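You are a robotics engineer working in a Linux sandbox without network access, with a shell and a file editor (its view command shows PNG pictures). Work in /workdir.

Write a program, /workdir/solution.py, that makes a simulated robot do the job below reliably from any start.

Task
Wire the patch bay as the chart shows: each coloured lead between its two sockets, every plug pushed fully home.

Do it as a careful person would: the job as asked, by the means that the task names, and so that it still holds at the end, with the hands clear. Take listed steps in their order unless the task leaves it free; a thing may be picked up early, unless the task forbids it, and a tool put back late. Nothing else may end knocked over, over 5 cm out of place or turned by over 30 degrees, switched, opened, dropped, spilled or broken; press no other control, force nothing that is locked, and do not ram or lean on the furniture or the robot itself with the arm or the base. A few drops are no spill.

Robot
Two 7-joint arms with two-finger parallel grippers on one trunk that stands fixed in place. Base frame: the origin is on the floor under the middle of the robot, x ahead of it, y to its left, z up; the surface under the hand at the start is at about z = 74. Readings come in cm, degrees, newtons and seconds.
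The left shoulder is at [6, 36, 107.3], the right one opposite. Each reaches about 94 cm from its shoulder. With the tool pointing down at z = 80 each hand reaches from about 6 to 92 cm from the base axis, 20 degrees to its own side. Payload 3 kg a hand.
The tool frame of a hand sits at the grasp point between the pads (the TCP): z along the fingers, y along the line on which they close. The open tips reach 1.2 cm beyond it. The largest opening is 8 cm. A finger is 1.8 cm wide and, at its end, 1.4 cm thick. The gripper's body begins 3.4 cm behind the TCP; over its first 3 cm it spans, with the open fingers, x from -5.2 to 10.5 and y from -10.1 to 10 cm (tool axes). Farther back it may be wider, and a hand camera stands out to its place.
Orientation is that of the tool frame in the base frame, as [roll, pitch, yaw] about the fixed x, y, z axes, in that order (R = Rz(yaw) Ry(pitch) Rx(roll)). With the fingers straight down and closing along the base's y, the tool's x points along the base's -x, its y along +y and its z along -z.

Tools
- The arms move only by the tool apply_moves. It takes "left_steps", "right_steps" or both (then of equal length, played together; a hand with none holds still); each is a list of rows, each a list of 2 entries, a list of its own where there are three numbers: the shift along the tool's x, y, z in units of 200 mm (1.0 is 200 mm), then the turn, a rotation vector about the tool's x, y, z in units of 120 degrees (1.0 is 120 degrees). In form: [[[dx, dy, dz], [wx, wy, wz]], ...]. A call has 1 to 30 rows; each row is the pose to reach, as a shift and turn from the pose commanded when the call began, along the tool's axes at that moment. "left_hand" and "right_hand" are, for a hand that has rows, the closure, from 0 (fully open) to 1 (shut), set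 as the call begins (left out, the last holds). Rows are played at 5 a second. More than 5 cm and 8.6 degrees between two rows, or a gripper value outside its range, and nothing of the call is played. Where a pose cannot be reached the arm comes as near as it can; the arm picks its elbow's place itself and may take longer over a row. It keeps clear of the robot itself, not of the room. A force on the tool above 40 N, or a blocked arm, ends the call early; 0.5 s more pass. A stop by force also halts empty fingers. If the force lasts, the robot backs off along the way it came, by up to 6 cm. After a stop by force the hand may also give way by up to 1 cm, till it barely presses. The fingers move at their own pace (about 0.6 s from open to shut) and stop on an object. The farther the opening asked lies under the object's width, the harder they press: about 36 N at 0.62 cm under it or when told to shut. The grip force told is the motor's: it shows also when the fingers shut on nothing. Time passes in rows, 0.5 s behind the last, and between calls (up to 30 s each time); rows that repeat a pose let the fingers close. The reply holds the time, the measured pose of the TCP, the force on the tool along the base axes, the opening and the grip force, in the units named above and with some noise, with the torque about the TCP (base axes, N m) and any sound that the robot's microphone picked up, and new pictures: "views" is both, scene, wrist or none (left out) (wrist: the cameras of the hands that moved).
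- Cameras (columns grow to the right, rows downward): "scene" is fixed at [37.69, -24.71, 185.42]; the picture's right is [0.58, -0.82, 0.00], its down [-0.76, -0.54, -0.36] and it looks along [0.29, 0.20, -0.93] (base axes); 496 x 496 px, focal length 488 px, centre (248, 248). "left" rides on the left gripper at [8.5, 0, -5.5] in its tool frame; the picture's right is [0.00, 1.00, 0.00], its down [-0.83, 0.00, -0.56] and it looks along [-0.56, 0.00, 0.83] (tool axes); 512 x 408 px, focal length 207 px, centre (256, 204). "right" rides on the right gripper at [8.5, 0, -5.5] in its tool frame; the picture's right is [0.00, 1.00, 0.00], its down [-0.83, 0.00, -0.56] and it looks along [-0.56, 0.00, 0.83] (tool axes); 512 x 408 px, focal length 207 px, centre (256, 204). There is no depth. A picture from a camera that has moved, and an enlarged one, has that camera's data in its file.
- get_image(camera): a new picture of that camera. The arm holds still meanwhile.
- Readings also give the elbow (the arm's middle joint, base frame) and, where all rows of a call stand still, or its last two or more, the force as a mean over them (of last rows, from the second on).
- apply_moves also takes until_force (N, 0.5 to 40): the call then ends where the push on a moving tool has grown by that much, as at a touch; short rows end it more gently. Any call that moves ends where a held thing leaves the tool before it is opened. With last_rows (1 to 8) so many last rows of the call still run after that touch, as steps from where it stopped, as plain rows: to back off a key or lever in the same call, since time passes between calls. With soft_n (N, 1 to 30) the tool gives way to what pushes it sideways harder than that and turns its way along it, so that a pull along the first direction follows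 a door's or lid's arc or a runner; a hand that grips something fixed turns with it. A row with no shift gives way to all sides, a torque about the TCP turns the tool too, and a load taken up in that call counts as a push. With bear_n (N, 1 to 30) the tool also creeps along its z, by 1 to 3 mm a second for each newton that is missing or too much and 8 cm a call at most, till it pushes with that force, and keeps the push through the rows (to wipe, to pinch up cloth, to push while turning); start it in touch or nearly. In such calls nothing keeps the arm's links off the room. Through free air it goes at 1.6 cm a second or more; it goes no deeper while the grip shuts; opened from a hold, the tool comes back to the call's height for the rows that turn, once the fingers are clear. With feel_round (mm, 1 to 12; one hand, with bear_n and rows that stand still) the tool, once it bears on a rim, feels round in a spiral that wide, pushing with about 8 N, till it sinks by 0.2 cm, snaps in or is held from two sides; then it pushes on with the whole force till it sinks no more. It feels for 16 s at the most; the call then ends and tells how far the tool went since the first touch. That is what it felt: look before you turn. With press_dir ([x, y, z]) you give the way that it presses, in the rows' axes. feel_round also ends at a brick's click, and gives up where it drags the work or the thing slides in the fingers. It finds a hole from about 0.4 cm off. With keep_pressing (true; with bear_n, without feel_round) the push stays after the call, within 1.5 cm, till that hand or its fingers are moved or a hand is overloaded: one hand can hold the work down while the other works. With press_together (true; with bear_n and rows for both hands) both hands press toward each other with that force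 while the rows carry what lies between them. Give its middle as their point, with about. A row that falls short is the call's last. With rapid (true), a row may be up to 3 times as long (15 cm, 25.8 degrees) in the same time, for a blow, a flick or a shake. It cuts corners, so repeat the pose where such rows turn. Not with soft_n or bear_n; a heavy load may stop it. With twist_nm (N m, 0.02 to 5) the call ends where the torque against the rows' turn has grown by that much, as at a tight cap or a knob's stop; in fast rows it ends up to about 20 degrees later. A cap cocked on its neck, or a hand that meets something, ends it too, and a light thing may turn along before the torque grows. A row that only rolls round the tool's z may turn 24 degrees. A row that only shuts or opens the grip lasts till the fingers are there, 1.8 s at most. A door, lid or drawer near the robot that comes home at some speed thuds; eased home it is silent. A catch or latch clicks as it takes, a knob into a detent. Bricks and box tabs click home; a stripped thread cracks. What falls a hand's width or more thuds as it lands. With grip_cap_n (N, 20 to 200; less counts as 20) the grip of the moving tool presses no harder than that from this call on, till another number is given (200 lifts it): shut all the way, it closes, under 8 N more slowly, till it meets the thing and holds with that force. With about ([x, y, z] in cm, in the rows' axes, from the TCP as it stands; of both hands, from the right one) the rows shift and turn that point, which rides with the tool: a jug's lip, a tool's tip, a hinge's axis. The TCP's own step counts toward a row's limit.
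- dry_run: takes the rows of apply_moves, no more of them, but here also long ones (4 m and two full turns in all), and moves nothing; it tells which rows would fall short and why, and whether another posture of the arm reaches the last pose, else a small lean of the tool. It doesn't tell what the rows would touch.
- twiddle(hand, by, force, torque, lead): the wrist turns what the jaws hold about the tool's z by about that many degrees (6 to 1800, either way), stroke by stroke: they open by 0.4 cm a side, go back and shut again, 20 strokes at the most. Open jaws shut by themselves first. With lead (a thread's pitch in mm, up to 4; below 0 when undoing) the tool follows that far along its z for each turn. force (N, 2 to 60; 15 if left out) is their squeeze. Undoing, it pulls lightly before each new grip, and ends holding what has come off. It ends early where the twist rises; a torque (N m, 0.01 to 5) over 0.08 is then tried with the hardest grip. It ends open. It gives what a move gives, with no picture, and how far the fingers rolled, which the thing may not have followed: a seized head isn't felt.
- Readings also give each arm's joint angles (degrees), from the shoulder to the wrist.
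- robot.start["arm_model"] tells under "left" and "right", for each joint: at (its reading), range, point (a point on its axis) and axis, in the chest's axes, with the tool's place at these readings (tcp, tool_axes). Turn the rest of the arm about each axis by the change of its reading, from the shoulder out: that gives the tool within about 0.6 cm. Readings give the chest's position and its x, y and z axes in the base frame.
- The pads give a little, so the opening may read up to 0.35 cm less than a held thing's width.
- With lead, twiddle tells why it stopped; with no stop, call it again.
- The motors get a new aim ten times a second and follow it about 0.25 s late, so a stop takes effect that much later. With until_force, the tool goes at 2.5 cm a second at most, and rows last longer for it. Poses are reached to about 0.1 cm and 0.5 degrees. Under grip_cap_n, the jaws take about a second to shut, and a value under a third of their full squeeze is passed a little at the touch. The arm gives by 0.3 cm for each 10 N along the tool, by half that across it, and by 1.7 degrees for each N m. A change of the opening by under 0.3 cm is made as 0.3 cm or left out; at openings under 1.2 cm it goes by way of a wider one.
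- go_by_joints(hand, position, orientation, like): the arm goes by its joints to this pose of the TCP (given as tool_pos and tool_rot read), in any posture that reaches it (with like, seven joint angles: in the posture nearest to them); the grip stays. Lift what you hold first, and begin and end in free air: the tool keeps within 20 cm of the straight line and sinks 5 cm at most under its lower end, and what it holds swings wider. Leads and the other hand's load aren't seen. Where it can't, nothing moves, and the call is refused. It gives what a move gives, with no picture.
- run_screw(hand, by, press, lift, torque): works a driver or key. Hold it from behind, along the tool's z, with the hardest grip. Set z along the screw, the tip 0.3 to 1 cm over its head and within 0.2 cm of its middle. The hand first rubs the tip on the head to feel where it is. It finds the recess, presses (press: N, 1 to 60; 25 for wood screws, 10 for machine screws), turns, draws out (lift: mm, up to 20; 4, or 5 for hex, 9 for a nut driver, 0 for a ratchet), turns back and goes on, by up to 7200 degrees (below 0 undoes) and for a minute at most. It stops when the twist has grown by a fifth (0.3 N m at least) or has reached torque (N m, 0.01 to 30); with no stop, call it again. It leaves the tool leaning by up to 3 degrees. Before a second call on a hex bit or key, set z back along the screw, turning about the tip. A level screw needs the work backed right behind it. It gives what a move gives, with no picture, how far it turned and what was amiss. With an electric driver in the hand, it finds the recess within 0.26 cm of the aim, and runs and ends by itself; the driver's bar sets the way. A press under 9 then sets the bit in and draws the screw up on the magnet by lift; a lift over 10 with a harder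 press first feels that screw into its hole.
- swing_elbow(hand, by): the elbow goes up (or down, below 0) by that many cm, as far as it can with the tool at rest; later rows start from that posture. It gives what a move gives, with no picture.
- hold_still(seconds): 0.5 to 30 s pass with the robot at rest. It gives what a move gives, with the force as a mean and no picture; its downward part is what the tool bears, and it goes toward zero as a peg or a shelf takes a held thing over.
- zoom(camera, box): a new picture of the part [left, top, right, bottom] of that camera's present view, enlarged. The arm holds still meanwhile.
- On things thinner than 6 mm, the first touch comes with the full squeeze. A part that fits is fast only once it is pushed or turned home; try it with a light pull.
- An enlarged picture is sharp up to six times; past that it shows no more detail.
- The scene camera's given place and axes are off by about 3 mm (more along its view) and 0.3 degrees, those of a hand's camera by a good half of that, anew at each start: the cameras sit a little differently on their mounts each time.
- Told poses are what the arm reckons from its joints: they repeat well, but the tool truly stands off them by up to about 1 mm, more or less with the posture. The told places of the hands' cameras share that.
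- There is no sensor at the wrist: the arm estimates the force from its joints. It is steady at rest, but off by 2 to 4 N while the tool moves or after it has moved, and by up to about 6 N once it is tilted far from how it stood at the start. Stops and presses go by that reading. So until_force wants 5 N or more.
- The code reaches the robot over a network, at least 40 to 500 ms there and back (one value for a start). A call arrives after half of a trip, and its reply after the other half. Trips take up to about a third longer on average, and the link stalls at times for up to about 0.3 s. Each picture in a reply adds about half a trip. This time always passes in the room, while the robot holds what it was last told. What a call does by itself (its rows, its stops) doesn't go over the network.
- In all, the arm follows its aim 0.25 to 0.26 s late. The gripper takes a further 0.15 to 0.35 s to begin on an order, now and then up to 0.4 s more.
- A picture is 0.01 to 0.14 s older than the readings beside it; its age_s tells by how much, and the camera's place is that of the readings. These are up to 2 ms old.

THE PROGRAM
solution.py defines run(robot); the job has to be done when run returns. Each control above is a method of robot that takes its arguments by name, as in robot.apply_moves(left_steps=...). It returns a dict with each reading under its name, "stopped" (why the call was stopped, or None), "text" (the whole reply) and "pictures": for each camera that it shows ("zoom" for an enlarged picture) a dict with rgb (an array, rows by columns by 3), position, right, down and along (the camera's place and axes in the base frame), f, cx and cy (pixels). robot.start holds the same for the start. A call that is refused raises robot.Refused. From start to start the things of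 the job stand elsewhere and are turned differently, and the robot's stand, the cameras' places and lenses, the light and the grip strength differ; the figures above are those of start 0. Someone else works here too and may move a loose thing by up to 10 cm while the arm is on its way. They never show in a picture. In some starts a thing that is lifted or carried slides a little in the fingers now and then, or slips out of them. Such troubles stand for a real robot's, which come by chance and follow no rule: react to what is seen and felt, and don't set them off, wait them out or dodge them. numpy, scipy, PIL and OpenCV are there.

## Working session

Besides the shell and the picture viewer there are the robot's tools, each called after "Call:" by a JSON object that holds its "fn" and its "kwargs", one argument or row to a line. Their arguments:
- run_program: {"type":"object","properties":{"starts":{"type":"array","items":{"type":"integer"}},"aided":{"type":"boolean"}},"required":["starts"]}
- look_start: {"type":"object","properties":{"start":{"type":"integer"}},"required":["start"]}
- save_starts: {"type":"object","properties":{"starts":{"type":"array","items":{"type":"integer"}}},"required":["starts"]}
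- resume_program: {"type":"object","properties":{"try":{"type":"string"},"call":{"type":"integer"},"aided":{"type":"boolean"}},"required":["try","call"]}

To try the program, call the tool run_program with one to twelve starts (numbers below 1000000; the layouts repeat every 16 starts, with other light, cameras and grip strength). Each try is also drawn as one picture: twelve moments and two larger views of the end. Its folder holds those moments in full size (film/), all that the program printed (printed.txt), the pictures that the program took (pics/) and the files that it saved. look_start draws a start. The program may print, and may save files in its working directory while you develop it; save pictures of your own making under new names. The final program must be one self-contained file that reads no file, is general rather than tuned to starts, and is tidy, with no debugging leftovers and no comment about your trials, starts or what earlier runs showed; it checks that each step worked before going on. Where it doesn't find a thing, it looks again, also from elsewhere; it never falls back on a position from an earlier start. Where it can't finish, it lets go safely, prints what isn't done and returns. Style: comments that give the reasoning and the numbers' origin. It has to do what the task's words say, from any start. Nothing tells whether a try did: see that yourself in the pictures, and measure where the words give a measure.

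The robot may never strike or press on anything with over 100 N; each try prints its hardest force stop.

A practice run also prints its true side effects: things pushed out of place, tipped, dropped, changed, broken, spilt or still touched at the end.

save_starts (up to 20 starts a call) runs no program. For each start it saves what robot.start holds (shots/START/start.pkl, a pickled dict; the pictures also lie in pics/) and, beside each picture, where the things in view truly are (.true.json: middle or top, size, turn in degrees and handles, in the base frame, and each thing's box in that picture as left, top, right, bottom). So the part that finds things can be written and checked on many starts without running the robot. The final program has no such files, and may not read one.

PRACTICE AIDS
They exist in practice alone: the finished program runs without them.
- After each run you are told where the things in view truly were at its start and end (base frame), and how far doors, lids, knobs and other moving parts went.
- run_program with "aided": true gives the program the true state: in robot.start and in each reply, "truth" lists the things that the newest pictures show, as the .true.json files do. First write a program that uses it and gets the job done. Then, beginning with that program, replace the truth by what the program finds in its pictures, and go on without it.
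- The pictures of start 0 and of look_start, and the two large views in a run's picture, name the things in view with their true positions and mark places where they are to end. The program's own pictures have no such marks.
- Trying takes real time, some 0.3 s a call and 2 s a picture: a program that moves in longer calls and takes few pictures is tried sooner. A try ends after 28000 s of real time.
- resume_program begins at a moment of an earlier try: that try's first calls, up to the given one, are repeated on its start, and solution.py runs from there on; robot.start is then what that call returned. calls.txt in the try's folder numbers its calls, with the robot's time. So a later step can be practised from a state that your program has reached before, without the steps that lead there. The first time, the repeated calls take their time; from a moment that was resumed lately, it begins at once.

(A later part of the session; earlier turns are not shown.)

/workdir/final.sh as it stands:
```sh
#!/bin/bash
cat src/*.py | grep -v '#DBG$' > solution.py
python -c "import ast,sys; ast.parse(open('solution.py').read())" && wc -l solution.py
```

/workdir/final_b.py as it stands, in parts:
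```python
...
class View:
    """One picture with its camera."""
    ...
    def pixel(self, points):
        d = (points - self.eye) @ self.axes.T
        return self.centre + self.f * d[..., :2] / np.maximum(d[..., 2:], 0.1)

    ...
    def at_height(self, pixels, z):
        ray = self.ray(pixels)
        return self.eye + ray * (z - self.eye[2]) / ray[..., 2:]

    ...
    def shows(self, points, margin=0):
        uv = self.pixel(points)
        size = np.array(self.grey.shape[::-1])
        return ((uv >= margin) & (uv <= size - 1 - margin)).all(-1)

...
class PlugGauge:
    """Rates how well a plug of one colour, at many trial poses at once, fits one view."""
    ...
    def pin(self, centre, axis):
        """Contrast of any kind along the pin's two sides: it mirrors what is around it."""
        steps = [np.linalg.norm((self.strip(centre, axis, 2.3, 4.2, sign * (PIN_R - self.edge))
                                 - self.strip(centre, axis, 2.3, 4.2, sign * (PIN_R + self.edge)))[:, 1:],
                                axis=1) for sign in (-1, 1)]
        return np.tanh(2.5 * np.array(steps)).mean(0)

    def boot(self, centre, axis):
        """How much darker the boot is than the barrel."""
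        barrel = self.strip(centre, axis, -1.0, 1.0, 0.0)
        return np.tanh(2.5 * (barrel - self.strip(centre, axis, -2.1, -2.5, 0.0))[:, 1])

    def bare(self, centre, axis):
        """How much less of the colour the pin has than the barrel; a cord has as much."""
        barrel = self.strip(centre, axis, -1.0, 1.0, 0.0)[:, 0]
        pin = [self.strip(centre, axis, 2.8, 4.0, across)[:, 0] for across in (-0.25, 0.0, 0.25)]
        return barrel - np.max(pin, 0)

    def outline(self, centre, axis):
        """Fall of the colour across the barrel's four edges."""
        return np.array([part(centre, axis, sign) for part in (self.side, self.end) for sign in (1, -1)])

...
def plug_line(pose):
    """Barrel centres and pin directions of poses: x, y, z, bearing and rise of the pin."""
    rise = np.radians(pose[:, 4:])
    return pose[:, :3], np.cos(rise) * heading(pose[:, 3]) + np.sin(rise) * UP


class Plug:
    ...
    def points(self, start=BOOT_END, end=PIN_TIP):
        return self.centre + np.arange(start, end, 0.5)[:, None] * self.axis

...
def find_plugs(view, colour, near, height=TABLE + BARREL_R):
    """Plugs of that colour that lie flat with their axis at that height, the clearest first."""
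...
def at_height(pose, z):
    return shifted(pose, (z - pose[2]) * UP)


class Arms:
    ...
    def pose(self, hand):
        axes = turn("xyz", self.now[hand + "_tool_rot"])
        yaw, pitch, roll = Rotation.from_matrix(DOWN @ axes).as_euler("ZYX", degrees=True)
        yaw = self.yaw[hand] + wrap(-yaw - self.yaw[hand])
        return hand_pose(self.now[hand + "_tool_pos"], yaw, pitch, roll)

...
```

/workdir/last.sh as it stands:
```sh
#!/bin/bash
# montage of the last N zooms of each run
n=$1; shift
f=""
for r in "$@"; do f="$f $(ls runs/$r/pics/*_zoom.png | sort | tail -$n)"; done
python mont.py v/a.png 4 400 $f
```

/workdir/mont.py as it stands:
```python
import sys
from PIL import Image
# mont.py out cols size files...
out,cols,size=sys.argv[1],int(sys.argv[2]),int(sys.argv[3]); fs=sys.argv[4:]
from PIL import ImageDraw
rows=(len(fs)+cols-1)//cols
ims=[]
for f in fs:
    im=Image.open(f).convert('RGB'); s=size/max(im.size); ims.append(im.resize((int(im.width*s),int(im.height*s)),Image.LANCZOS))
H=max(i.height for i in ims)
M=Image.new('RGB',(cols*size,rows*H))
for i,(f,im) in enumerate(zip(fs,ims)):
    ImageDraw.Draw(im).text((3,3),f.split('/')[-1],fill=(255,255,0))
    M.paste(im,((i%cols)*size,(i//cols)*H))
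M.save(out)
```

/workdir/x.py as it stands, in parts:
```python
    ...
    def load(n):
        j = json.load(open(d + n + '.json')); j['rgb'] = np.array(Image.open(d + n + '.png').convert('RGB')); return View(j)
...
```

```bash
cd /workdir && cat > t51.py <<'EOF'
import json, glob, os, pickle, numpy as np, cv2, sys
cv2.setNumThreads(1)
from PIL import Image
import importlib.util
spec = importlib.util.spec_from_file_location('S', 'final_b.py'); S = importlib.util.module_from_spec(spec); spec.loader.exec_module(S)
out = []
for f in sorted(glob.glob('runs/05[012]_*/pics/*_zoom.json')):
    j = json.load(open(f))
    if j['f'] > 520 or j['along'][2] > -0.7 or not 20 < j['position'][2] - 74 < 34: continue
    j['rgb'] = np.array(Image.open(f[:-5] + '.png').convert('RGB')); v = S.View(j)
    near = v.at_height(np.array(v.grey.shape[::-1]) / 2, 74.7)
    for c in S.HUES:
        g = None
        for p in S.find_plugs(v, c, near):
            if p.rating < 0.28: continue
            g = g or S.PlugGauge(v, c, near, 0.22)
            ce, ax = S.plug_line(p.pose[None])
            parts = np.vstack([g.outline(ce, ax), g.pin(ce, ax), g.boot(ce, ax), g.bare(ce, ax)]).ravel()
            out.append((f, c, p.pose, float(p.rating), parts, v.pixel(p.points()), v.shows(p.points()).all()))
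pickle.dump(out, open('t51.pkl', 'wb')); print(len(out))
EOF
OMP_NUM_THREADS=1 OPENBLAS_NUM_THREADS=1 nohup python t51.py > t51.out 2>&1 &
echo started
```

```text
started
```

Call:
{"fn": "resume_program", "kwargs": {
  "try": "050_start128",
  "call": 349
}}

```text
start 128: the program ran to its end; ended at 1107 s after 156 calls; force stops 1, the hardest at 40 N; side effects: none; picture: runs/053_start128/film.png
truly, at the start (base frame, cm): red patch lead middle [63.5, 25.5, 74.3]; red plug middle [52.3, 28.7, 74.7], turned -66.0 degrees; red plug middle [51.9, 24.5, 74.7], turned -88.0 degrees; blue patch lead middle [79.0, -49.1, 74.3]; blue plug middle [70.3, -41.5, 74.7], turned -20.0 degrees; blue plug middle [68.1, -45.1, 74.7], turned 50.0 degrees; yellow patch lead middle [69.8, -24.8, 74.3]; yellow plug middle [58.2, -23.5, 74.7], turned 62.0 degrees; yellow plug middle [58.5, -27.7, 74.7], turned 83.0 degrees; green patch lead middle [59.6, 38.9, 74.3]; green plug middle [47.9, 38.5, 74.7], turned 80.0 degrees; green plug middle [48.9, 34.4, 74.7], turned -66.0 degrees; orange patch lead middle [79.5, -33.0, 74.3]; orange plug middle [69.1, -30.2, 74.7], turned 97.0 degrees; orange plug middle [70.1, -34.3, 74.7], turned 98.0 degrees; purple patch lead middle [57.7, 14.4, 74.4]
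truly, at the end (base frame, cm): red patch lead middle [61.2, 3.4, 82.0]; red plug middle [67.8, 8.9, 79.5], turned -57.0 degrees; red plug middle [59.6, 5.3, 79.5], turned -1.0 degrees; blue patch lead middle [58.7, 4.4, 85.5]; blue plug middle [67.6, 4.8, 79.5], turned -144.0 degrees; blue plug middle [59.8, 9.4, 79.5], turned -6.0 degrees; yellow patch lead middle [65.4, -1.7, 81.4]; yellow plug middle [58.9, -7.0, 79.5], turned -14.0 degrees; yellow plug middle [67.4, 0.7, 79.5], turned 108.0 degrees; green patch lead middle [59.9, -5.1, 82.4]; green plug middle [59.4, 1.2, 79.5], turned -51.0 degrees; green plug middle [67.1, -3.4, 79.6], turned 79.0 degrees; orange patch lead middle [63.7, -13.4, 84.9]; orange plug middle [58.5, -15.2, 79.5], turned -5.0 degrees; orange plug middle [66.9, -7.4, 79.5], turned 168.0 degrees; purple patch lead middle [61.8, -10.0, 81.2]
```

```bash
cd /workdir; cat t51.out; cut -c1-420 runs/053_start128/log.txt | grep -v "\] bay \[" | head -90; cat runs/053_start128/printed.txt
```

```text
5531
[0 0s] TEXT time: 740.4 | left_tool_pos: [45.92, 36.02, 101.0] | left_tool_rot: [-179.9, 0.1, 135.2] | left_force: [0.8, 1.1, -0.4] | left_mean force: [1.13, 0.9, -0.22] | left_moment: [-0.21, 0.04, 0.04] | left_gripper_width: 5.04 | left_grasp_force: 0.1 | left_joint angles: [-28.8, -24.0, 28.7, 150.4, 14.5, 51.9, -56.1] | left_elbow: [2.39, 29.5, 139.1] | right_tool_pos: [59.84, 0.74, 83.96] | right_tool_rot: [179.
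[0 0s] calib [(14, [-0.01, 0.02]), (11, [-0.02, -0.02]), (11, [-0.01, -0.04]), (14, [-0.02, 0.03]), (14, [0.01, 0.01]), (14, [0.04, -0.01])]
[0 0s] revived ['002_left', '003_right', '006_left', '007_right', '009_left', '010_right', '012_zoom'] 0.04117182723427776 9 True
[2 740s] STATE [59.84  0.74 83.96 -3.3   0.8  -0.4 ] socket [59.4   1.12 78.89] tcp over panel 5.072679614311326
[4 748s] HOOKED level 5 0 [64.29  0.25 86.49 -3.5   0.7   0.4 ] [ 0.6 -0.4 -0.2]
[10 760s] held [ -0.22   1.09 121.5 ] [0.76]
[10 760s] HOLD (array([-0.38,  0.  ,  1.04]), array([-0.52,  0.  ,  0.85]))
[10 760s] TROUBLE the green plug has shifted in the fingers
[19 784s] ===== green (-1, 3)
[23 791s] found right [([49.0, -0.2, 74.7, 59.5, 0.0], 0.67), ([44.8, -12.8, 74.7, 312.1, 0.0], 0.65)]
[23 791s] cost 9.2 left pin [49.   -0.16 74.7 ]
[23 791s] cost 30.0 left barrel [49.   -0.16 74.7 ]
[23 791s] cost 33.1 left cord [49.   -0.16 74.7 ]
[23 791s] cost 7.9 left pin [ 44.77 -12.8   74.7 ]
[23 791s] cost 28.2 left barrel [ 44.77 -12.8   74.7 ]
[23 791s] cost 29.8 left cord [ 44.77 -12.8   74.7 ]
[23 791s] cost 8.1 right pin [49.   -0.16 74.7 ]
[23 791s] cost 29.0 right barrel [49.   -0.16 74.7 ]
[23 791s] cost 31.6 right cord [49.   -0.16 74.7 ]
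[23 791s] cost 6.8 right pin [ 44.77 -12.8   74.7 ]
[23 791s] cost 25.5 right barrel [ 44.77 -12.8   74.7 ]
[23 791s] cost 27.5 right cord [ 44.77 -12.8   74.7 ]
[25 796s] fixed [ 44.7  -12.82  74.83 310.6   -0.14] 0.6962499
[27 802s] grip pin [ 46.61 -15.13  75.43 130.6    0.     4.  ] 0.38 2.1 touched False 75.47
[28 803s] width 0.5
[29 807s] spot [38.   1.1 74. ]
[32 814s] held [ 0.64 -2.89  0.01] [0.65]
[35 822s] took 1.32 [0.1, -0.4, 1.3] [1.1, -0.3, -3.9]
[38 827s] held [-0.32  0.99 93.62] [0.79]
[42 839s] feel [ 0.02  0.04 -3.94  0.2   0.5  -0.1 ] depth 3.25 True stopped in row 3 (left hand): it sank and bears again, or is 1.32
[48 851s] ===== green (1, 4)
[52 860s] found left [([42.6, 5.0, 74.7, 67.6, 0.0], 0.66)]
[52 860s] cost 6.9 left pin [42.57  5.01 74.7 ]
[52 860s] cost 25.8 left barrel [42.57  5.01 74.7 ]
[52 860s] cost 30.9 left cord [42.57  5.01 74.7 ]
[52 860s] cost 8.3 right pin [42.57  5.01 74.7 ]
[52 860s] cost 27.5 right barrel [42.57  5.01 74.7 ]
[52 860s] cost 32.1 right cord [42.57  5.01 74.7 ]
[54 865s] fixed [42.49  5.13 74.91 68.47  0.3 ] 0.65586823
[56 870s] grip pin [  43.59    7.92   75.55 -111.53    0.      0.  ] 0.0 2.1 touched False 75.55
[57 871s] width 0.48
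[59 875s] held [ 0.79 -3.03 -0.31] [0.67]
[62 883s] took 1.28 [0.0, 0.4, -0.5] [1.3, 2.1, -2.1]
[65 888s] held [-0.12  1.14 90.76] [0.6]
[71 905s] feel [-0.14 -0.11 -3.6   0.2  -1.2  -0.1 ] depth 2.94 True stopped in row 3 (right hand): it sank and bears again, or i 1.28
[94 952s] CHECK {(-1, 1): [-0.04, -0.06], (1, 2): [], (-1, 2): [-0.04, -0.04, -0.06], (1, 1): [-0.02, -0.02, -0.04], (-1, 4): [-0.08], (1, 6): [0.08, -0.04], (-1, 5): [], (1, 3): [0.04, 0.0], (-1, 7): [-0.06, -0.06], (1, 5): [0.04, 0.0, 0.0], (-1, 3): [-0.06, -0.06], (1, 4): [0.2, 0.14]}
[94 952s] FEET missing set()
[101 973s] RECOVER seated grip (1, 4) [-0.07  0.02  0.06  0.37 -0.1   0.2 ] 1.28
[102 978s] RECOVER pressed False [-0.05  0.08 -0.5  -0.5  -2.4  -0.5 ]
[124 1024s] CHECK {(-1, 1): [-0.04, -0.06], (1, 2): [], (-1, 2): [-0.02, -0.04], (1, 1): [0.0, 0.0], (-1, 4): [0.06], (1, 6): [0.08], (-1, 5): [0.04, -0.02], (1, 3): [0.04, -0.02], (-1, 7): [0.0, -0.04], (1, 5): [0.02, 0.28], (-1, 3): [-0.04], (1, 4): [0.12]}
[124 1024s] FEET missing {(1, 6), (1, 3)}
[131 1044s] RECOVER seated grip (-1, 4) [ 0.07 -0.02  0.16 -0.14 -0.2   0.3 ] 1.24
[132 1049s] RECOVER pressed False [-0.05 -0.03 -0.61  0.1  -1.6  -1.4 ]
[154 1098s] CHECK {(-1, 1): [-0.12], (1, 2): [-0.02], (-1, 2): [-0.16, -0.04], (1, 1): [-0.06, 0.02], (-1, 4): [-0.16, 0.0], (1, 6): [], (-1, 5): [-0.02], (1, 3): [-0.08, 0.0], (-1, 7): [-0.04], (1, 5): [], (-1, 3): [-0.04], (1, 4): [-0.04, 0.08]}
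[154 1098s] FEET missing {(1, 3), (-1, 5)}
[156 1107s] END []
```

```bash
cd /workdir && python - <<'EOF'
import pickle, numpy as np, cv2
from PIL import Image
D = pickle.load(open('t51.pkl', 'rb'))
def rate(p, k):
    p = p.copy(); p[:2] = np.maximum(p[:2], k * p[:2].max())
    return float(np.exp(np.log(np.clip(p, 0.01, 0.7)).mean()))
for k in (0.3, 0.4, 0.5):
    print(k, sum(d[3] <= 0.45 < rate(d[4], k) and d[6] for d in D), 'of', sum(d[3] > 0.45 and d[6] for d in D))
new = [d for d in D if d[3] <= 0.45 < rate(d[4], 0.4) and d[6]]
ims = []
for f, c, pose, r, parts, uv, _ in new[:48]:
    im = np.array(Image.open(f[:-5] + '.png').convert('RGB')); m = uv[len(uv) // 2].astype(int)
    cv2.circle(im, tuple(uv[-1].astype(int).tolist()), 3, (255, 0, 255), -1); cv2.circle(im, tuple(uv[0].astype(int).tolist()), 3, (0, 255, 255), -1)
    im = cv2.copyMakeBorder(im, 70, 70, 70, 70, cv2.BORDER_CONSTANT)[m[1]:m[1] + 140, m[0]:m[0] + 140].copy()
    cv2.putText(im, f'{c} {r:.2f}', (2, 12), 0, 0.4, (255, 255, 255)); ims.append(im)
ims += [np.zeros((140, 140, 3), np.uint8)] * (-len(ims) % 10)
Image.fromarray(np.vstack([np.hstack(ims[i:i + 10]) for i in range(0, len(ims), 10)])).save('v/b.png')
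EOF
python mont.py v/a.png 3 520 $(ls runs/053_start128/pics/*_zoom.png | sort | tail -9)
```

```text
0.3 61 of 1217
0.4 102 of 1217
0.5 142 of 1217
```

View /workdir/v/b.png

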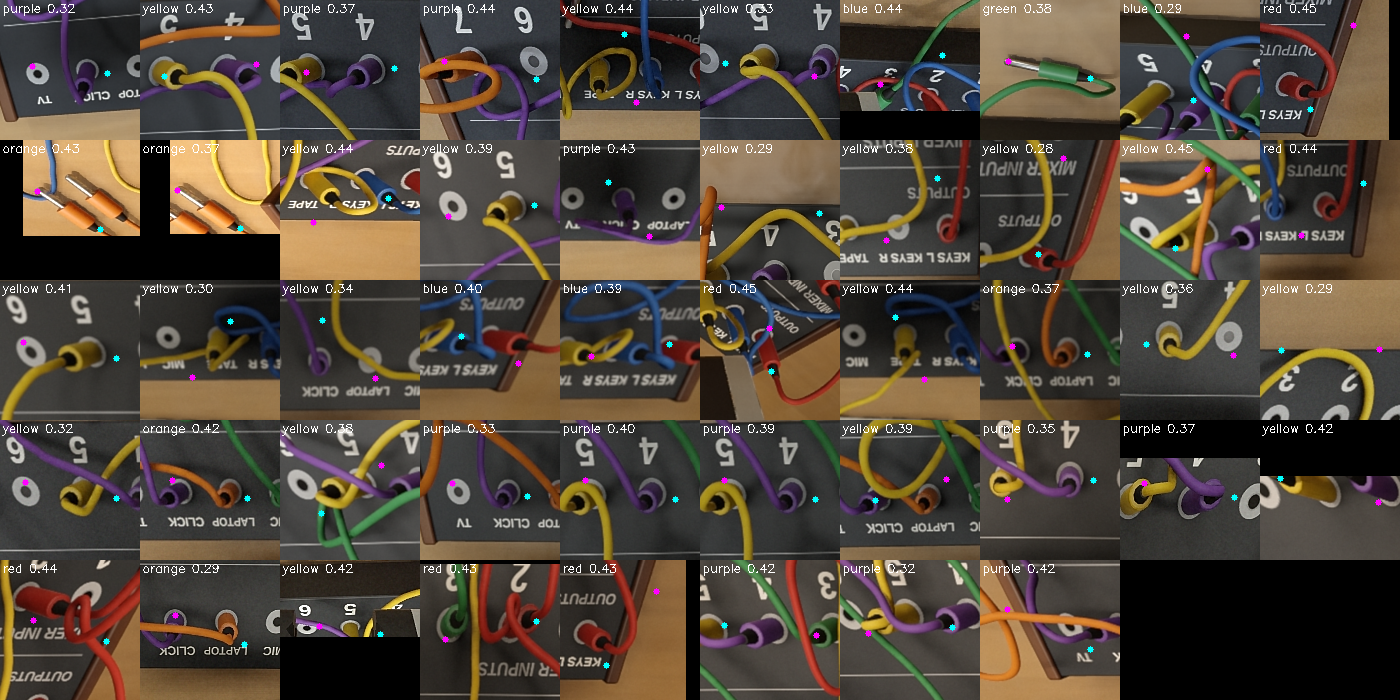

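View /workdir/v/a.png

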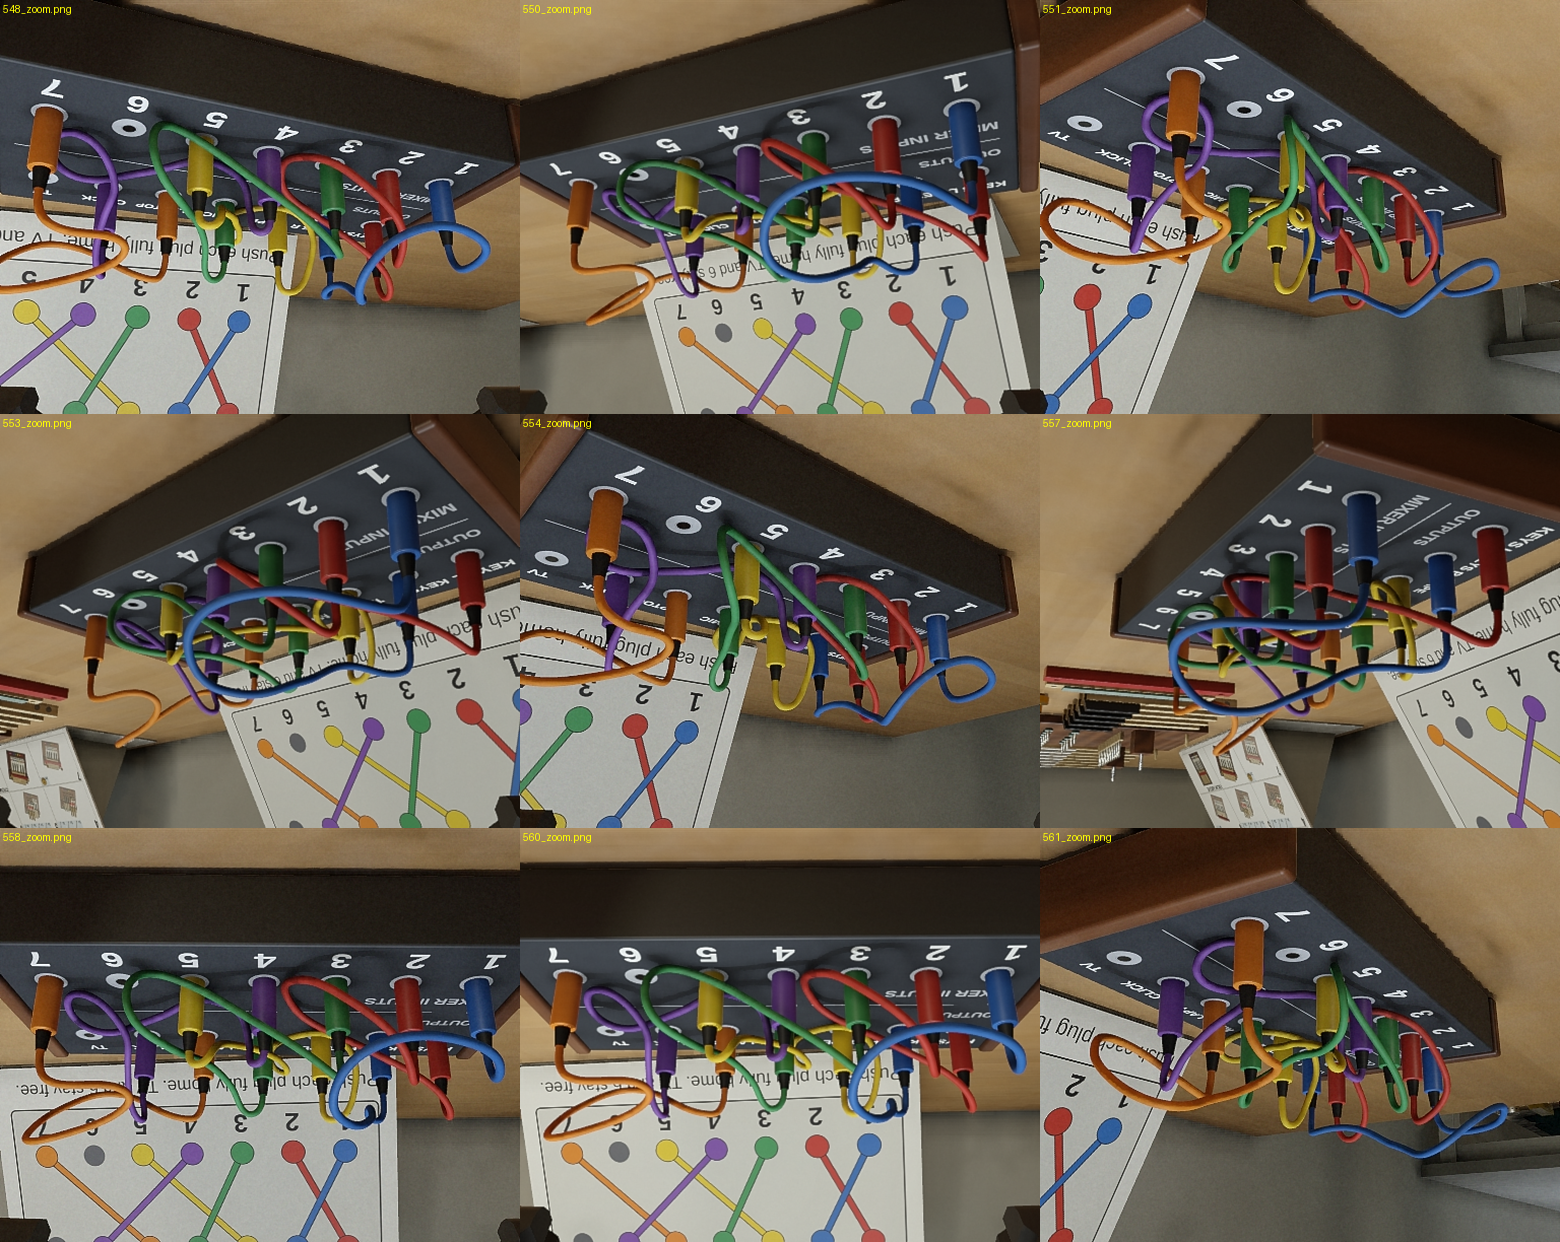

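```bash
cd /workdir && pkill -f t51.py; ./final.sh && python lint.py; awk 'length>110' solution.py; diff final_b.py solution.py; cp solution.py final_c.py; cp -r src src_v9
```

```text
1770 solution.py
unused ['__init__', '__init__', '__init__', '__init__', '__init__', '__init__']
attrs unused set()
parking {'self'}
watch_pose {'self'}
1445a1446,1450
>         def entered():
>             # The pin is 3 cm long and binds no sooner than 2 cm in.  With less it is on the rim, where
>             # a hard push would fold it over; with much more it has given way in the fingers.
>             return 1.7 < depth() < 3.9
> 
1463c1468
<         if (crossed or not snapped) and depth() > 0.5:
---
>         if (crossed or not snapped) and entered():
1466,1467c1471
<         # The pin is 3 cm long.  Half of that in is in, and the inspection sees to the rest.
<         if not snapped and depth() < 1.8:
---
>         if not snapped and not entered():
```

Call:
{"fn": "run_program", "kwargs": {
  "starts": [400,410,419,427,439]
}}

```text
start 400: the program ran to its end; ended at 860 s after 390 calls; force stops 0; side effects: none; picture: runs/054_start400/film.png
truly, at the start (base frame, cm): red patch lead middle [63.5, 25.5, 74.3]; red plug middle [52.3, 28.7, 74.7], turned -66.0 degrees; red plug middle [51.9, 24.5, 74.7], turned -88.0 degrees; blue patch lead middle [79.0, -49.1, 74.3]; blue plug middle [70.3, -41.5, 74.7], turned -20.0 degrees; blue plug middle [68.1, -45.1, 74.7], turned 50.0 degrees; yellow patch lead middle [69.8, -24.8, 74.3]; yellow plug middle [58.2, -23.5, 74.7], turned 62.0 degrees; yellow plug middle [58.5, -27.7, 74.7], turned 83.0 degrees; green patch lead middle [59.6, 38.9, 74.3]; green plug middle [47.9, 38.5, 74.7], turned 80.0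 degrees; green plug middle [48.9, 34.4, 74.7], turned -66.0 degrees; orange patch lead middle [79.5, -33.0, 74.3]; orange plug middle [69.1, -30.2, 74.7], turned 97.0 degrees; orange plug middle [70.1, -34.3, 74.7], turned 98.0 degrees; purple patch lead middle [57.7, 14.4, 74.4]
truly, at the end (base frame, cm): red patch lead middle [60.5, 4.0, 82.3]; red plug middle [67.8, 8.9, 79.5], turned -60.0 degrees; red plug middle [59.6, 5.3, 79.5], turned 2.0 degrees; blue patch lead middle [58.8, 4.4, 85.3]; blue plug middle [67.6, 4.8, 79.5], turned -154.0 degrees; blue plug middle [59.9, 9.4, 79.5], turned -8.0 degrees; yellow patch lead middle [66.5, -4.0, 82.7]; yellow plug middle [58.9, -7.0, 79.5], turned -11.0 degrees; yellow plug middle [67.4, 0.7, 79.5], turned 115.0 degrees; green patch lead middle [58.5, -4.3, 84.1]; green plug middle [67.1, -3.4, 79.5], turned -58.0 degrees; green plug middle [59.4, 1.2, 79.5], turned 1.0 degrees; orange patch lead middle [61.6, -12.9, 86.0]; orange plug middle [58.5, -15.2, 79.5], turned -4.0 degrees; orange plug middle [66.9, -7.5, 79.5], turned 165.0 degrees; purple patch lead middle [61.7, -10.8, 81.5]

start 410: the program ran to its end; ended at 1252 s after 505 calls; force stops 0; side effects: none; picture: runs/054_start410/film.png
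truly, at the start (base frame, cm): red patch lead middle [59.6, 11.7, 74.4]; red plug middle [48.5, 11.1, 74.7], turned 87.0 degrees; red plug middle [48.8, 7.0, 74.7], turned 93.0 degrees; blue patch lead middle [57.7, -41.5, 74.3]; blue plug middle [47.1, -37.9, 74.7], turned 23.0 degrees; blue plug middle [46.6, -42.1, 74.7], turned 75.0 degrees; yellow patch lead middle [57.3, -25.2, 74.3]; yellow plug middle [46.2, -22.8, 74.7], turned -4.0 degrees; yellow plug middle [47.9, -26.6, 74.7], turned 107.0 degrees; green patch lead middle [64.3, 23.7, 74.3]; green plug middle [52.7, 25.0, 74.7], turned 72.0 degrees; green plug middle [53.0, 20.9, 74.7], turned -74.0 degrees; orange patch lead middle [75.4, -43.8, 74.3]; orange plug middle [65.9, -37.0, 74.7], turned 40.0 degrees; orange plug middle [64.1, -40.8, 74.7], turned 3.0 degrees; purple patch lead middle [69.4, 14.7, 74.3]
truly, at the end (base frame, cm): red patch lead middle [59.8, 5.4, 83.8]; red plug middle [59.2, 0.2, 79.5], turned 12.0 degrees; red plug middle [67.2, 4.3, 79.5], turned 42.0 degrees; blue patch lead middle [59.0, 4.1, 84.0]; blue plug middle [59.2, 4.3, 79.5], turned 0.0 degrees; blue plug middle [67.2, 0.2, 79.5], turned 59.0 degrees; yellow patch lead middle [64.6, -10.4, 81.9]; yellow plug middle [59.2, -12.1, 79.5], turned -44.0 degrees; yellow plug middle [67.2, -3.9, 79.5], turned 160.0 degrees; green patch lead middle [62.1, -10.1, 82.7]; green plug middle [67.2, -8.0, 79.5], turned -107.0 degrees; green plug middle [59.2, -3.9, 79.5], turned 3.0 degrees; orange patch lead middle [63.9, -19.3, 85.7]; orange plug middle [67.2, -12.1, 79.5], turned -80.0 degrees; orange plug middle [59.2, -20.3, 79.5], turned -147.0 degrees; purple patch lead middle [60.2, -16.2, 82.4]

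start 419: the program ran to its end; ended at 842 s after 391 calls; force stops 0; side effects: none; picture: runs/054_start419/film.png
truly, at the start (base frame, cm): red patch lead middle [57.1, 24.5, 74.7]; red plug middle [46.3, 20.2, 74.7], turned 120.0 degrees; red plug middle [48.6, 16.7, 74.7], turned 121.0 degrees; blue patch lead middle [57.5, -29.2, 74.3]; blue plug middle [46.8, -30.9, 74.7], turned 24.0 degrees; blue plug middle [48.2, -34.8, 74.7], turned 103.0 degrees; yellow patch lead middle [73.6, -24.6, 74.3]; yellow plug middle [64.0, -22.5, 74.7], turned -18.0 degrees; yellow plug middle [63.9, -26.7, 74.7], turned 62.0 degrees; green patch lead middle [78.9, 36.0, 74.3]; green plug middle [68.8, 42.0, 74.7], turned 48.0 degrees; green plug middle [67.4, 38.1, 74.7], turned -99.0 degrees; orange patch lead middle [75.1, -37.3, 74.3]; orange plug middle [64.8, -31.9, 74.7], turned 32.0 degrees; orange plug middle [63.6, -35.9, 74.7], turned 59.0 degrees; purple patch lead middle [68.8, 21.6, 74.3]
truly, at the end (base frame, cm): red patch lead middle [62.6, 10.8, 82.1]; red plug middle [59.4, 4.9, 79.5], turned 0.0 degrees; red plug middle [67.4, 8.9, 79.5], turned 122.0 degrees; blue patch lead middle [60.1, 3.8, 81.6]; blue plug middle [59.4, 9.0, 79.5], turned -2.0 degrees; blue plug middle [67.3, 4.8, 79.5], turned 50.0 degrees; yellow patch lead middle [61.0, -6.5, 84.1]; yellow plug middle [59.2, -7.4, 79.5], turned -2.0 degrees; yellow plug middle [67.3, 0.7, 79.5], turned 32.0 degrees; green patch lead middle [59.1, -5.0, 85.1]; green plug middle [67.2, -3.4, 79.5], turned -103.0 degrees; green plug middle [59.3, 0.8, 79.5], turned 6.0 degrees; orange patch lead middle [58.2, -9.2, 85.8]; orange plug middle [59.1, -15.6, 79.5],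 turned -3.0 degrees; orange plug middle [67.2, -7.5, 79.5], turned 62.0 degrees; purple patch lead middle [59.2, -10.5, 85.1]

start 427: the program ran to its end; ended at 1013 s after 469 calls; force stops 0; side effects: none; picture: runs/054_start427/film.png
truly, at the start (base frame, cm): red patch lead middle [66.2, 20.6, 74.3]; red plug middle [54.9, 23.3, 74.7], turned -59.0 degrees; red plug middle [54.7, 19.2, 74.7], turned -83.0 degrees; blue patch lead middle [56.5, -32.4, 74.3]; blue plug middle [44.9, -31.4, 74.7], turned 71.0 degrees; blue plug middle [45.3, -35.6, 74.7], turned 74.0 degrees; yellow patch lead middle [56.5, -19.4, 74.3]; yellow plug middle [45.0, -21.1, 74.7], turned -20.0 degrees; yellow plug middle [46.3, -25.1, 74.7], turned 96.0 degrees; green patch lead middle [73.8, 30.9, 74.3]; green plug middle [62.7, 34.7, 74.7], turned 60.0 degrees; green plug middle [62.1, 30.5, 74.7], turned -87.0 degrees; orange patch lead middle [66.9, -32.9, 74.4]; orange plug middle [56.4, -27.9, 74.7], turned 71.0 degrees; orange plug middle [55.2, -32.1, 74.7], turned 140.0 degrees; purple patch lead middle [79.0, 13.1, 74.3]
truly, at the end (base frame, cm): red patch lead middle [64.3, 5.4, 81.8]; red plug middle [71.1, 4.1, 79.5], turned -47.0 degrees; red plug middle [63.2, -0.3, 79.5], turned 3.0 degrees; blue patch lead middle [68.5, 5.7, 83.1]; blue plug middle [71.2, 0.0, 79.5], turned -44.0 degrees; blue plug middle [63.1, 3.8, 79.5], turned -171.0 degrees; yellow patch lead middle [65.3, -9.1, 82.7]; yellow plug middle [63.6, -12.6, 79.5], turned -61.0 degrees; yellow plug middle [71.4, -4.1, 79.5], turned 124.0 degrees; green patch lead middle [63.1, -7.0, 87.9]; green plug middle [71.5, -8.2, 79.5], turned -58.0 degrees; green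 plug middle [63.4, -4.4, 79.5], turned 2.0 degrees; orange patch lead middle [62.9, -14.2, 86.3]; orange plug middle [71.7, -12.3, 79.5], turned -50.0 degrees; orange plug middle [63.9, -20.8, 79.5], turned 137.0 degrees; purple patch lead middle [63.9, -12.5, 85.2]

start 439: the program ran to its end; ended at 962 s after 437 calls; force stops 0; side effects: none; picture: runs/054_start439/film.png
truly, at the start (base frame, cm): red patch lead middle [76.6, 31.4, 74.3]; red plug middle [68.1, 39.5, 74.7], turned 13.0 degrees; red plug middle [65.8, 35.9, 74.7], turned -113.0 degrees; blue patch lead middle [74.0, -29.9, 74.3]; blue plug middle [62.5, -29.1, 74.7], turned 17.0 degrees; blue plug middle [62.9, -33.3, 74.7], turned 87.0 degrees; yellow patch lead middle [69.3, -14.8, 74.3]; yellow plug middle [57.8, -12.7, 74.7], turned 73.0 degrees; yellow plug middle [57.8, -16.9, 74.7], turned 79.0 degrees; green patch lead middle [59.5, 41.1, 74.3]; green plug middle [47.8, 41.6, 74.7], turned 72.0 degrees; green plug middle [48.4, 37.4, 74.7], turned -58.0 degrees; orange patch lead middle [73.6, -21.3, 74.3]; orange plug middle [62.0, -20.1, 74.7], turned 62.0 degrees; orange plug middle [62.3, -24.3, 74.7], turned 83.0 degrees; purple patch lead middle [53.8, 10.5, 74.3]
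truly, at the end (base frame, cm): red patch lead middle [57.9, 19.5, 82.2]; red plug middle [65.1, 18.1, 79.5], turned -57.0 degrees; red plug middle [57.0, 14.1, 79.5], turned -1.0 degrees; blue patch lead middle [62.1, 20.2, 85.9]; blue plug middle [57.1, 18.2, 79.5], turned -2.0 degrees; blue plug middle [65.1, 14.0, 79.5], turned 111.0 degrees; yellow patch lead middle [57.6, 9.0, 82.2]; yellow plug middle [65.0, 9.9, 79.5], turned -52.0 degrees; yellow plug middle [56.9, 1.7, 79.5], turned -5.0 degrees; green patch lead middle [57.3, 3.7, 83.7]; green plug middle [65.0, 5.8, 79.5], turned -57.0 degrees; green plug middle [57.0, 10.0, 79.5], turned 4.0 degrees; orange patch lead middle [58.0, 1.6, 84.4]; orange plug middle [65.0, 1.7, 79.5], turned -135.0 degrees; orange plug middle [56.9, -6.4, 79.5], turned -1.0 degrees; purple patch lead middle [56.6, 3.2, 82.1]
```

```bash
cd /workdir; md5sum solution.py final_c.py; for r in runs/054_*; do echo "== $r"; cat $r/printed.txt; done; ./last.sh 4 054_start400 054_start410 054_start419 054_start427 054_start439
```

```text
669d00aa2392eb40ca99ddf5bce6564d  solution.py
669d00aa2392eb40ca99ddf5bce6564d  final_c.py
== runs/054_start400
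== runs/054_start410
== runs/054_start419
== runs/054_start427
== runs/054_start439
```

View /workdir/v/a.png

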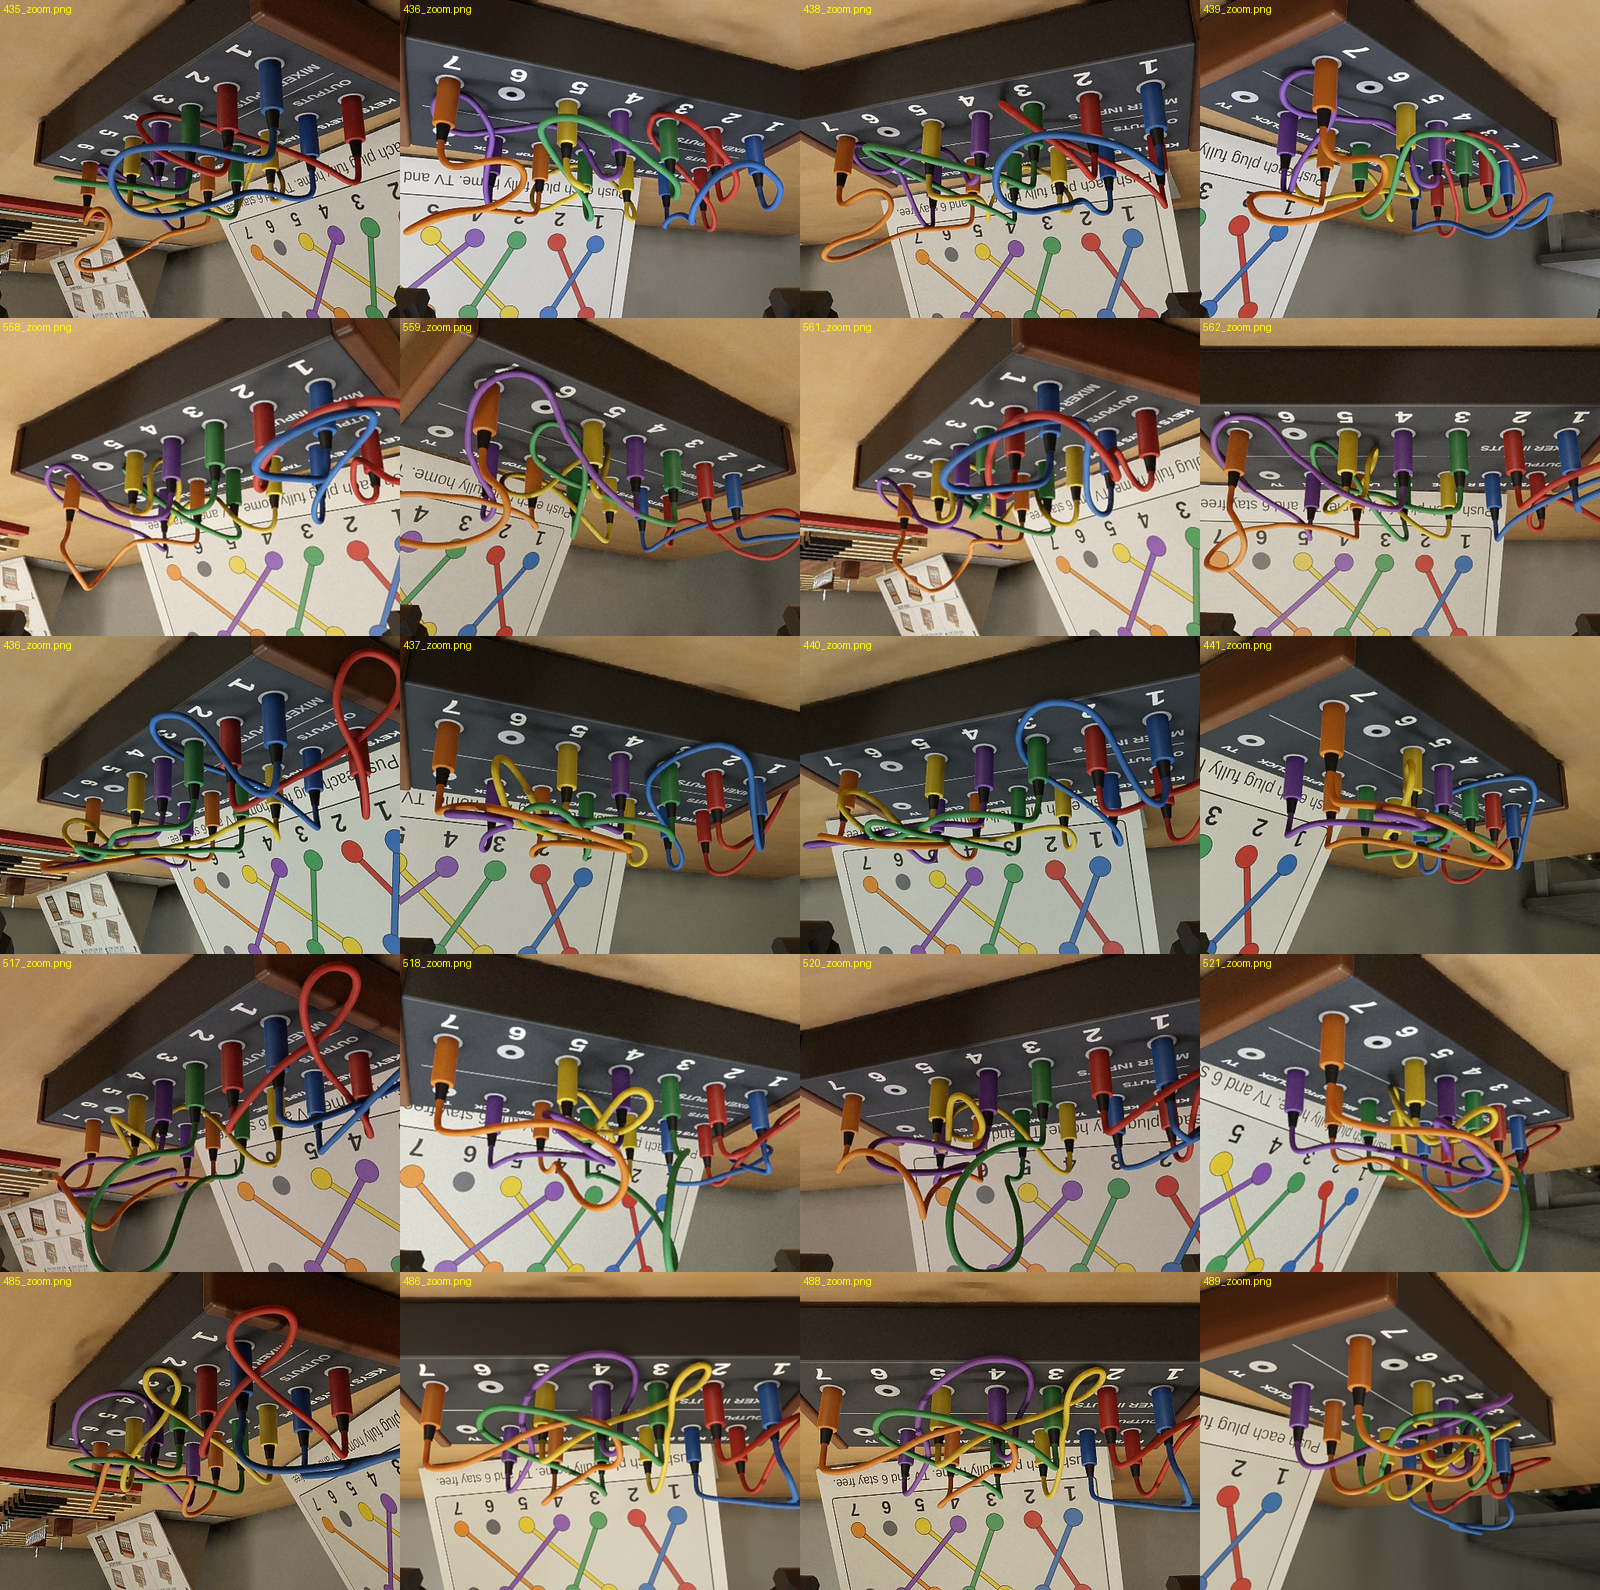

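Call:
{"fn": "run_program", "kwargs": {
  "starts": [444,449,454]
}}

```text
start 444: the program ran to its end; ended at 930 s after 420 calls; force stops 0; side effects: none; picture: runs/055_start444/film.png
truly, at the start (base frame, cm): red patch lead middle [58.3, 34.3, 74.3]; red plug middle [46.7, 33.6, 74.7], turned -57.0 degrees; red plug middle [47.7, 29.6, 74.7], turned -69.0 degrees; blue patch lead middle [66.3, -37.8, 74.3]; blue plug middle [54.7, -37.6, 74.7], turned 20.0 degrees; blue plug middle [55.4, -41.8, 74.7], turned 90.0 degrees; yellow patch lead middle [58.8, -14.0, 74.3]; yellow plug middle [47.2, -14.3, 74.7], turned 99.0 degrees; yellow plug middle [48.0, -18.4, 74.7], turned 89.0 degrees; green patch lead middle [75.0, 40.8, 74.3]; green plug middle [63.6, 43.6, 74.7], turned 62.0 degrees; green plug middle [63.4, 39.4, 74.7], turned -81.0 degrees; orange patch lead middle [60.4, -23.9, 74.3]; orange plug middle [48.8, -24.6, 74.7], turned 71.0 degrees; orange plug middle [49.8, -28.7, 74.7], turned 93.0 degrees; purple patch lead middle [58.0, 21.8, 74.3]
truly, at the end (base frame, cm): red patch lead middle [61.2, 16.7, 82.1]; red plug middle [67.8, 14.2, 79.5], turned -141.0 degrees; red plug middle [59.7, 10.2, 79.5], turned 4.0 degrees; blue patch lead middle [62.3, 16.2, 85.1]; blue plug middle [67.7, 10.1, 79.5], turned -102.0 degrees; blue plug middle [59.7, 14.3, 79.5], turned 5.0 degrees; yellow patch lead middle [64.0, 4.7, 81.5]; yellow plug middle [67.6, 6.0, 79.5], turned -76.0 degrees; yellow plug middle [59.5, -2.1, 79.5], turned -44.0 degrees; green patch lead middle [59.8, 0.5, 82.3]; green plug middle [67.6, 1.9, 79.5], turned -63.0 degrees; green plug middle [59.6, 6.1, 79.5], turned 7.0 degrees; orange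 patch lead middle [59.1, -3.0, 83.1]; orange plug middle [59.4, -10.3, 79.5], turned -6.0 degrees; orange plug middle [67.5, -2.2, 79.5], turned 55.0 degrees; purple patch lead middle [66.5, -2.4, 81.7]

start 449: the program ran to its end; ended at 1082 s after 472 calls; force stops 1, the hardest at 40 N; side effects: none; picture: runs/055_start449/film.png
truly, at the start (base frame, cm): red patch lead middle [81.1, 26.4, 74.3]; red plug middle [70.5, 27.5, 74.7], turned -82.0 degrees; red plug middle [70.6, 23.3, 74.7], turned -76.0 degrees; blue patch lead middle [57.9, -35.1, 74.3]; blue plug middle [46.7, -31.4, 74.7], turned -76.0 degrees; blue plug middle [47.5, -35.5, 74.7], turned 95.0 degrees; yellow patch lead middle [56.2, -24.1, 74.3]; yellow plug middle [46.3, -17.9, 74.7], turned 45.0 degrees; yellow plug middle [44.7, -21.8, 74.7], turned 48.0 degrees; green patch lead middle [79.0, 40.9, 74.3]; green plug middle [67.9, 37.0, 74.7], turned 98.0 degrees; green plug middle [70.1, 33.4, 74.7], turned -48.0 degrees; orange patch lead middle [75.1, -28.1, 74.3]; orange plug middle [63.7, -30.9, 74.7], turned 89.0 degrees; orange plug middle [65.5, -34.7, 74.7], turned 63.0 degrees; purple patch lead middle [65.3, 13.2, 74.3]
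truly, at the end (base frame, cm): red patch lead middle [60.4, 5.0, 83.1]; red plug middle [68.4, 9.0, 79.5], turned -39.0 degrees; red plug middle [60.7, 4.4, 79.5], turned 11.0 degrees; blue patch lead middle [65.9, 10.5, 84.7]; blue plug middle [60.4, 8.5, 79.5], turned 4.0 degrees; blue plug middle [68.7, 4.9, 79.5], turned 171.0 degrees; yellow patch lead middle [60.8, -1.3, 81.8]; yellow plug middle [68.9, 0.8, 79.5], turned -82.0 degrees; yellow plug middle [61.5, -7.9, 79.5], turned 158.0 degrees; green patch lead middle [62.3, -6.0, 85.2]; green plug middle [61.0, 0.3, 79.5], turned 12.0 degrees; green plug middle [69.2, -3.3, 79.5], turned 52.0 degrees; orange patch lead middle [68.3, -14.3, 85.1]; orange plug middle [69.5, -7.4, 79.5], turned -134.0 degrees; orange plug middle [62.1, -16.1, 79.5], turned -2.0 degrees; purple patch lead middle [66.9, -8.8, 82.4]

start 454: the program ran to its end; ended at 957 s after 431 calls; force stops 0; side effects: none; picture: runs/055_start454/film.png
truly, at the start (base frame, cm): red patch lead middle [63.8, 20.3, 74.4]; red plug middle [53.5, 25.8, 74.7], turned 58.0 degrees; red plug middle [52.3, 21.9, 74.7], turned -105.0 degrees; blue patch lead middle [71.5, -37.9, 74.3]; blue plug middle [60.1, -35.6, 74.7], turned 9.0 degrees; blue plug middle [60.0, -39.8, 74.7], turned 80.0 degrees; yellow patch lead middle [66.9, -10.0, 74.3]; yellow plug middle [55.4, -8.3, 74.7], turned -70.0 degrees; yellow plug middle [55.5, -12.4, 74.7], turned 63.0 degrees; green patch lead middle [73.4, 36.7, 74.3]; green plug middle [63.8, 43.4, 74.7], turned 43.0 degrees; green plug middle [62.1, 39.6, 74.7], turned -103.0 degrees; orange patch lead middle [74.6, -23.5, 74.3]; orange plug middle [62.9, -24.6, 74.7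], turned 73.0 degrees; orange plug middle [64.1, -28.6, 74.7], turned 95.0 degrees; purple patch lead middle [64.8, 15.7, 74.4]
truly, at the end (base frame, cm): red patch lead middle [66.7, 15.2, 81.7]; red plug middle [74.2, 15.0, 79.5], turned -131.0 degrees; red plug middle [66.5, 10.4, 79.5], turned 67.0 degrees; blue patch lead middle [66.2, 8.9, 85.0]; blue plug middle [66.2, 14.5, 79.5], turned -3.0 degrees; blue plug middle [74.4, 10.9, 79.5], turned 63.0 degrees; yellow patch lead middle [66.4, 4.8, 82.5]; yellow plug middle [74.7, 6.8, 79.5], turned -84.0 degrees; yellow plug middle [67.2, -1.9, 79.5], turned -72.0 degrees; green patch lead middle [66.3, 0.9, 84.7]; green plug middle [75.0, 2.7, 79.5], turned -58.0 degrees; green plug middle [66.7, 6.3, 79.5], turned -4.0 degrees; orange patch lead middle [66.9, -2.7, 84.4]; orange plug middle [75.2, -1.4, 79.5], turned -78.0 degrees; orange plug middle [67.8, -10.1, 79.5], turned -17.0 degrees; purple patch lead middle [68.6, -6.1, 81.6]
```

```bash
cd /workdir; for r in runs/055_*; do echo "== $r"; cat $r/printed.txt; done
```

```text
== runs/055_start444
== runs/055_start449
== runs/055_start454
```

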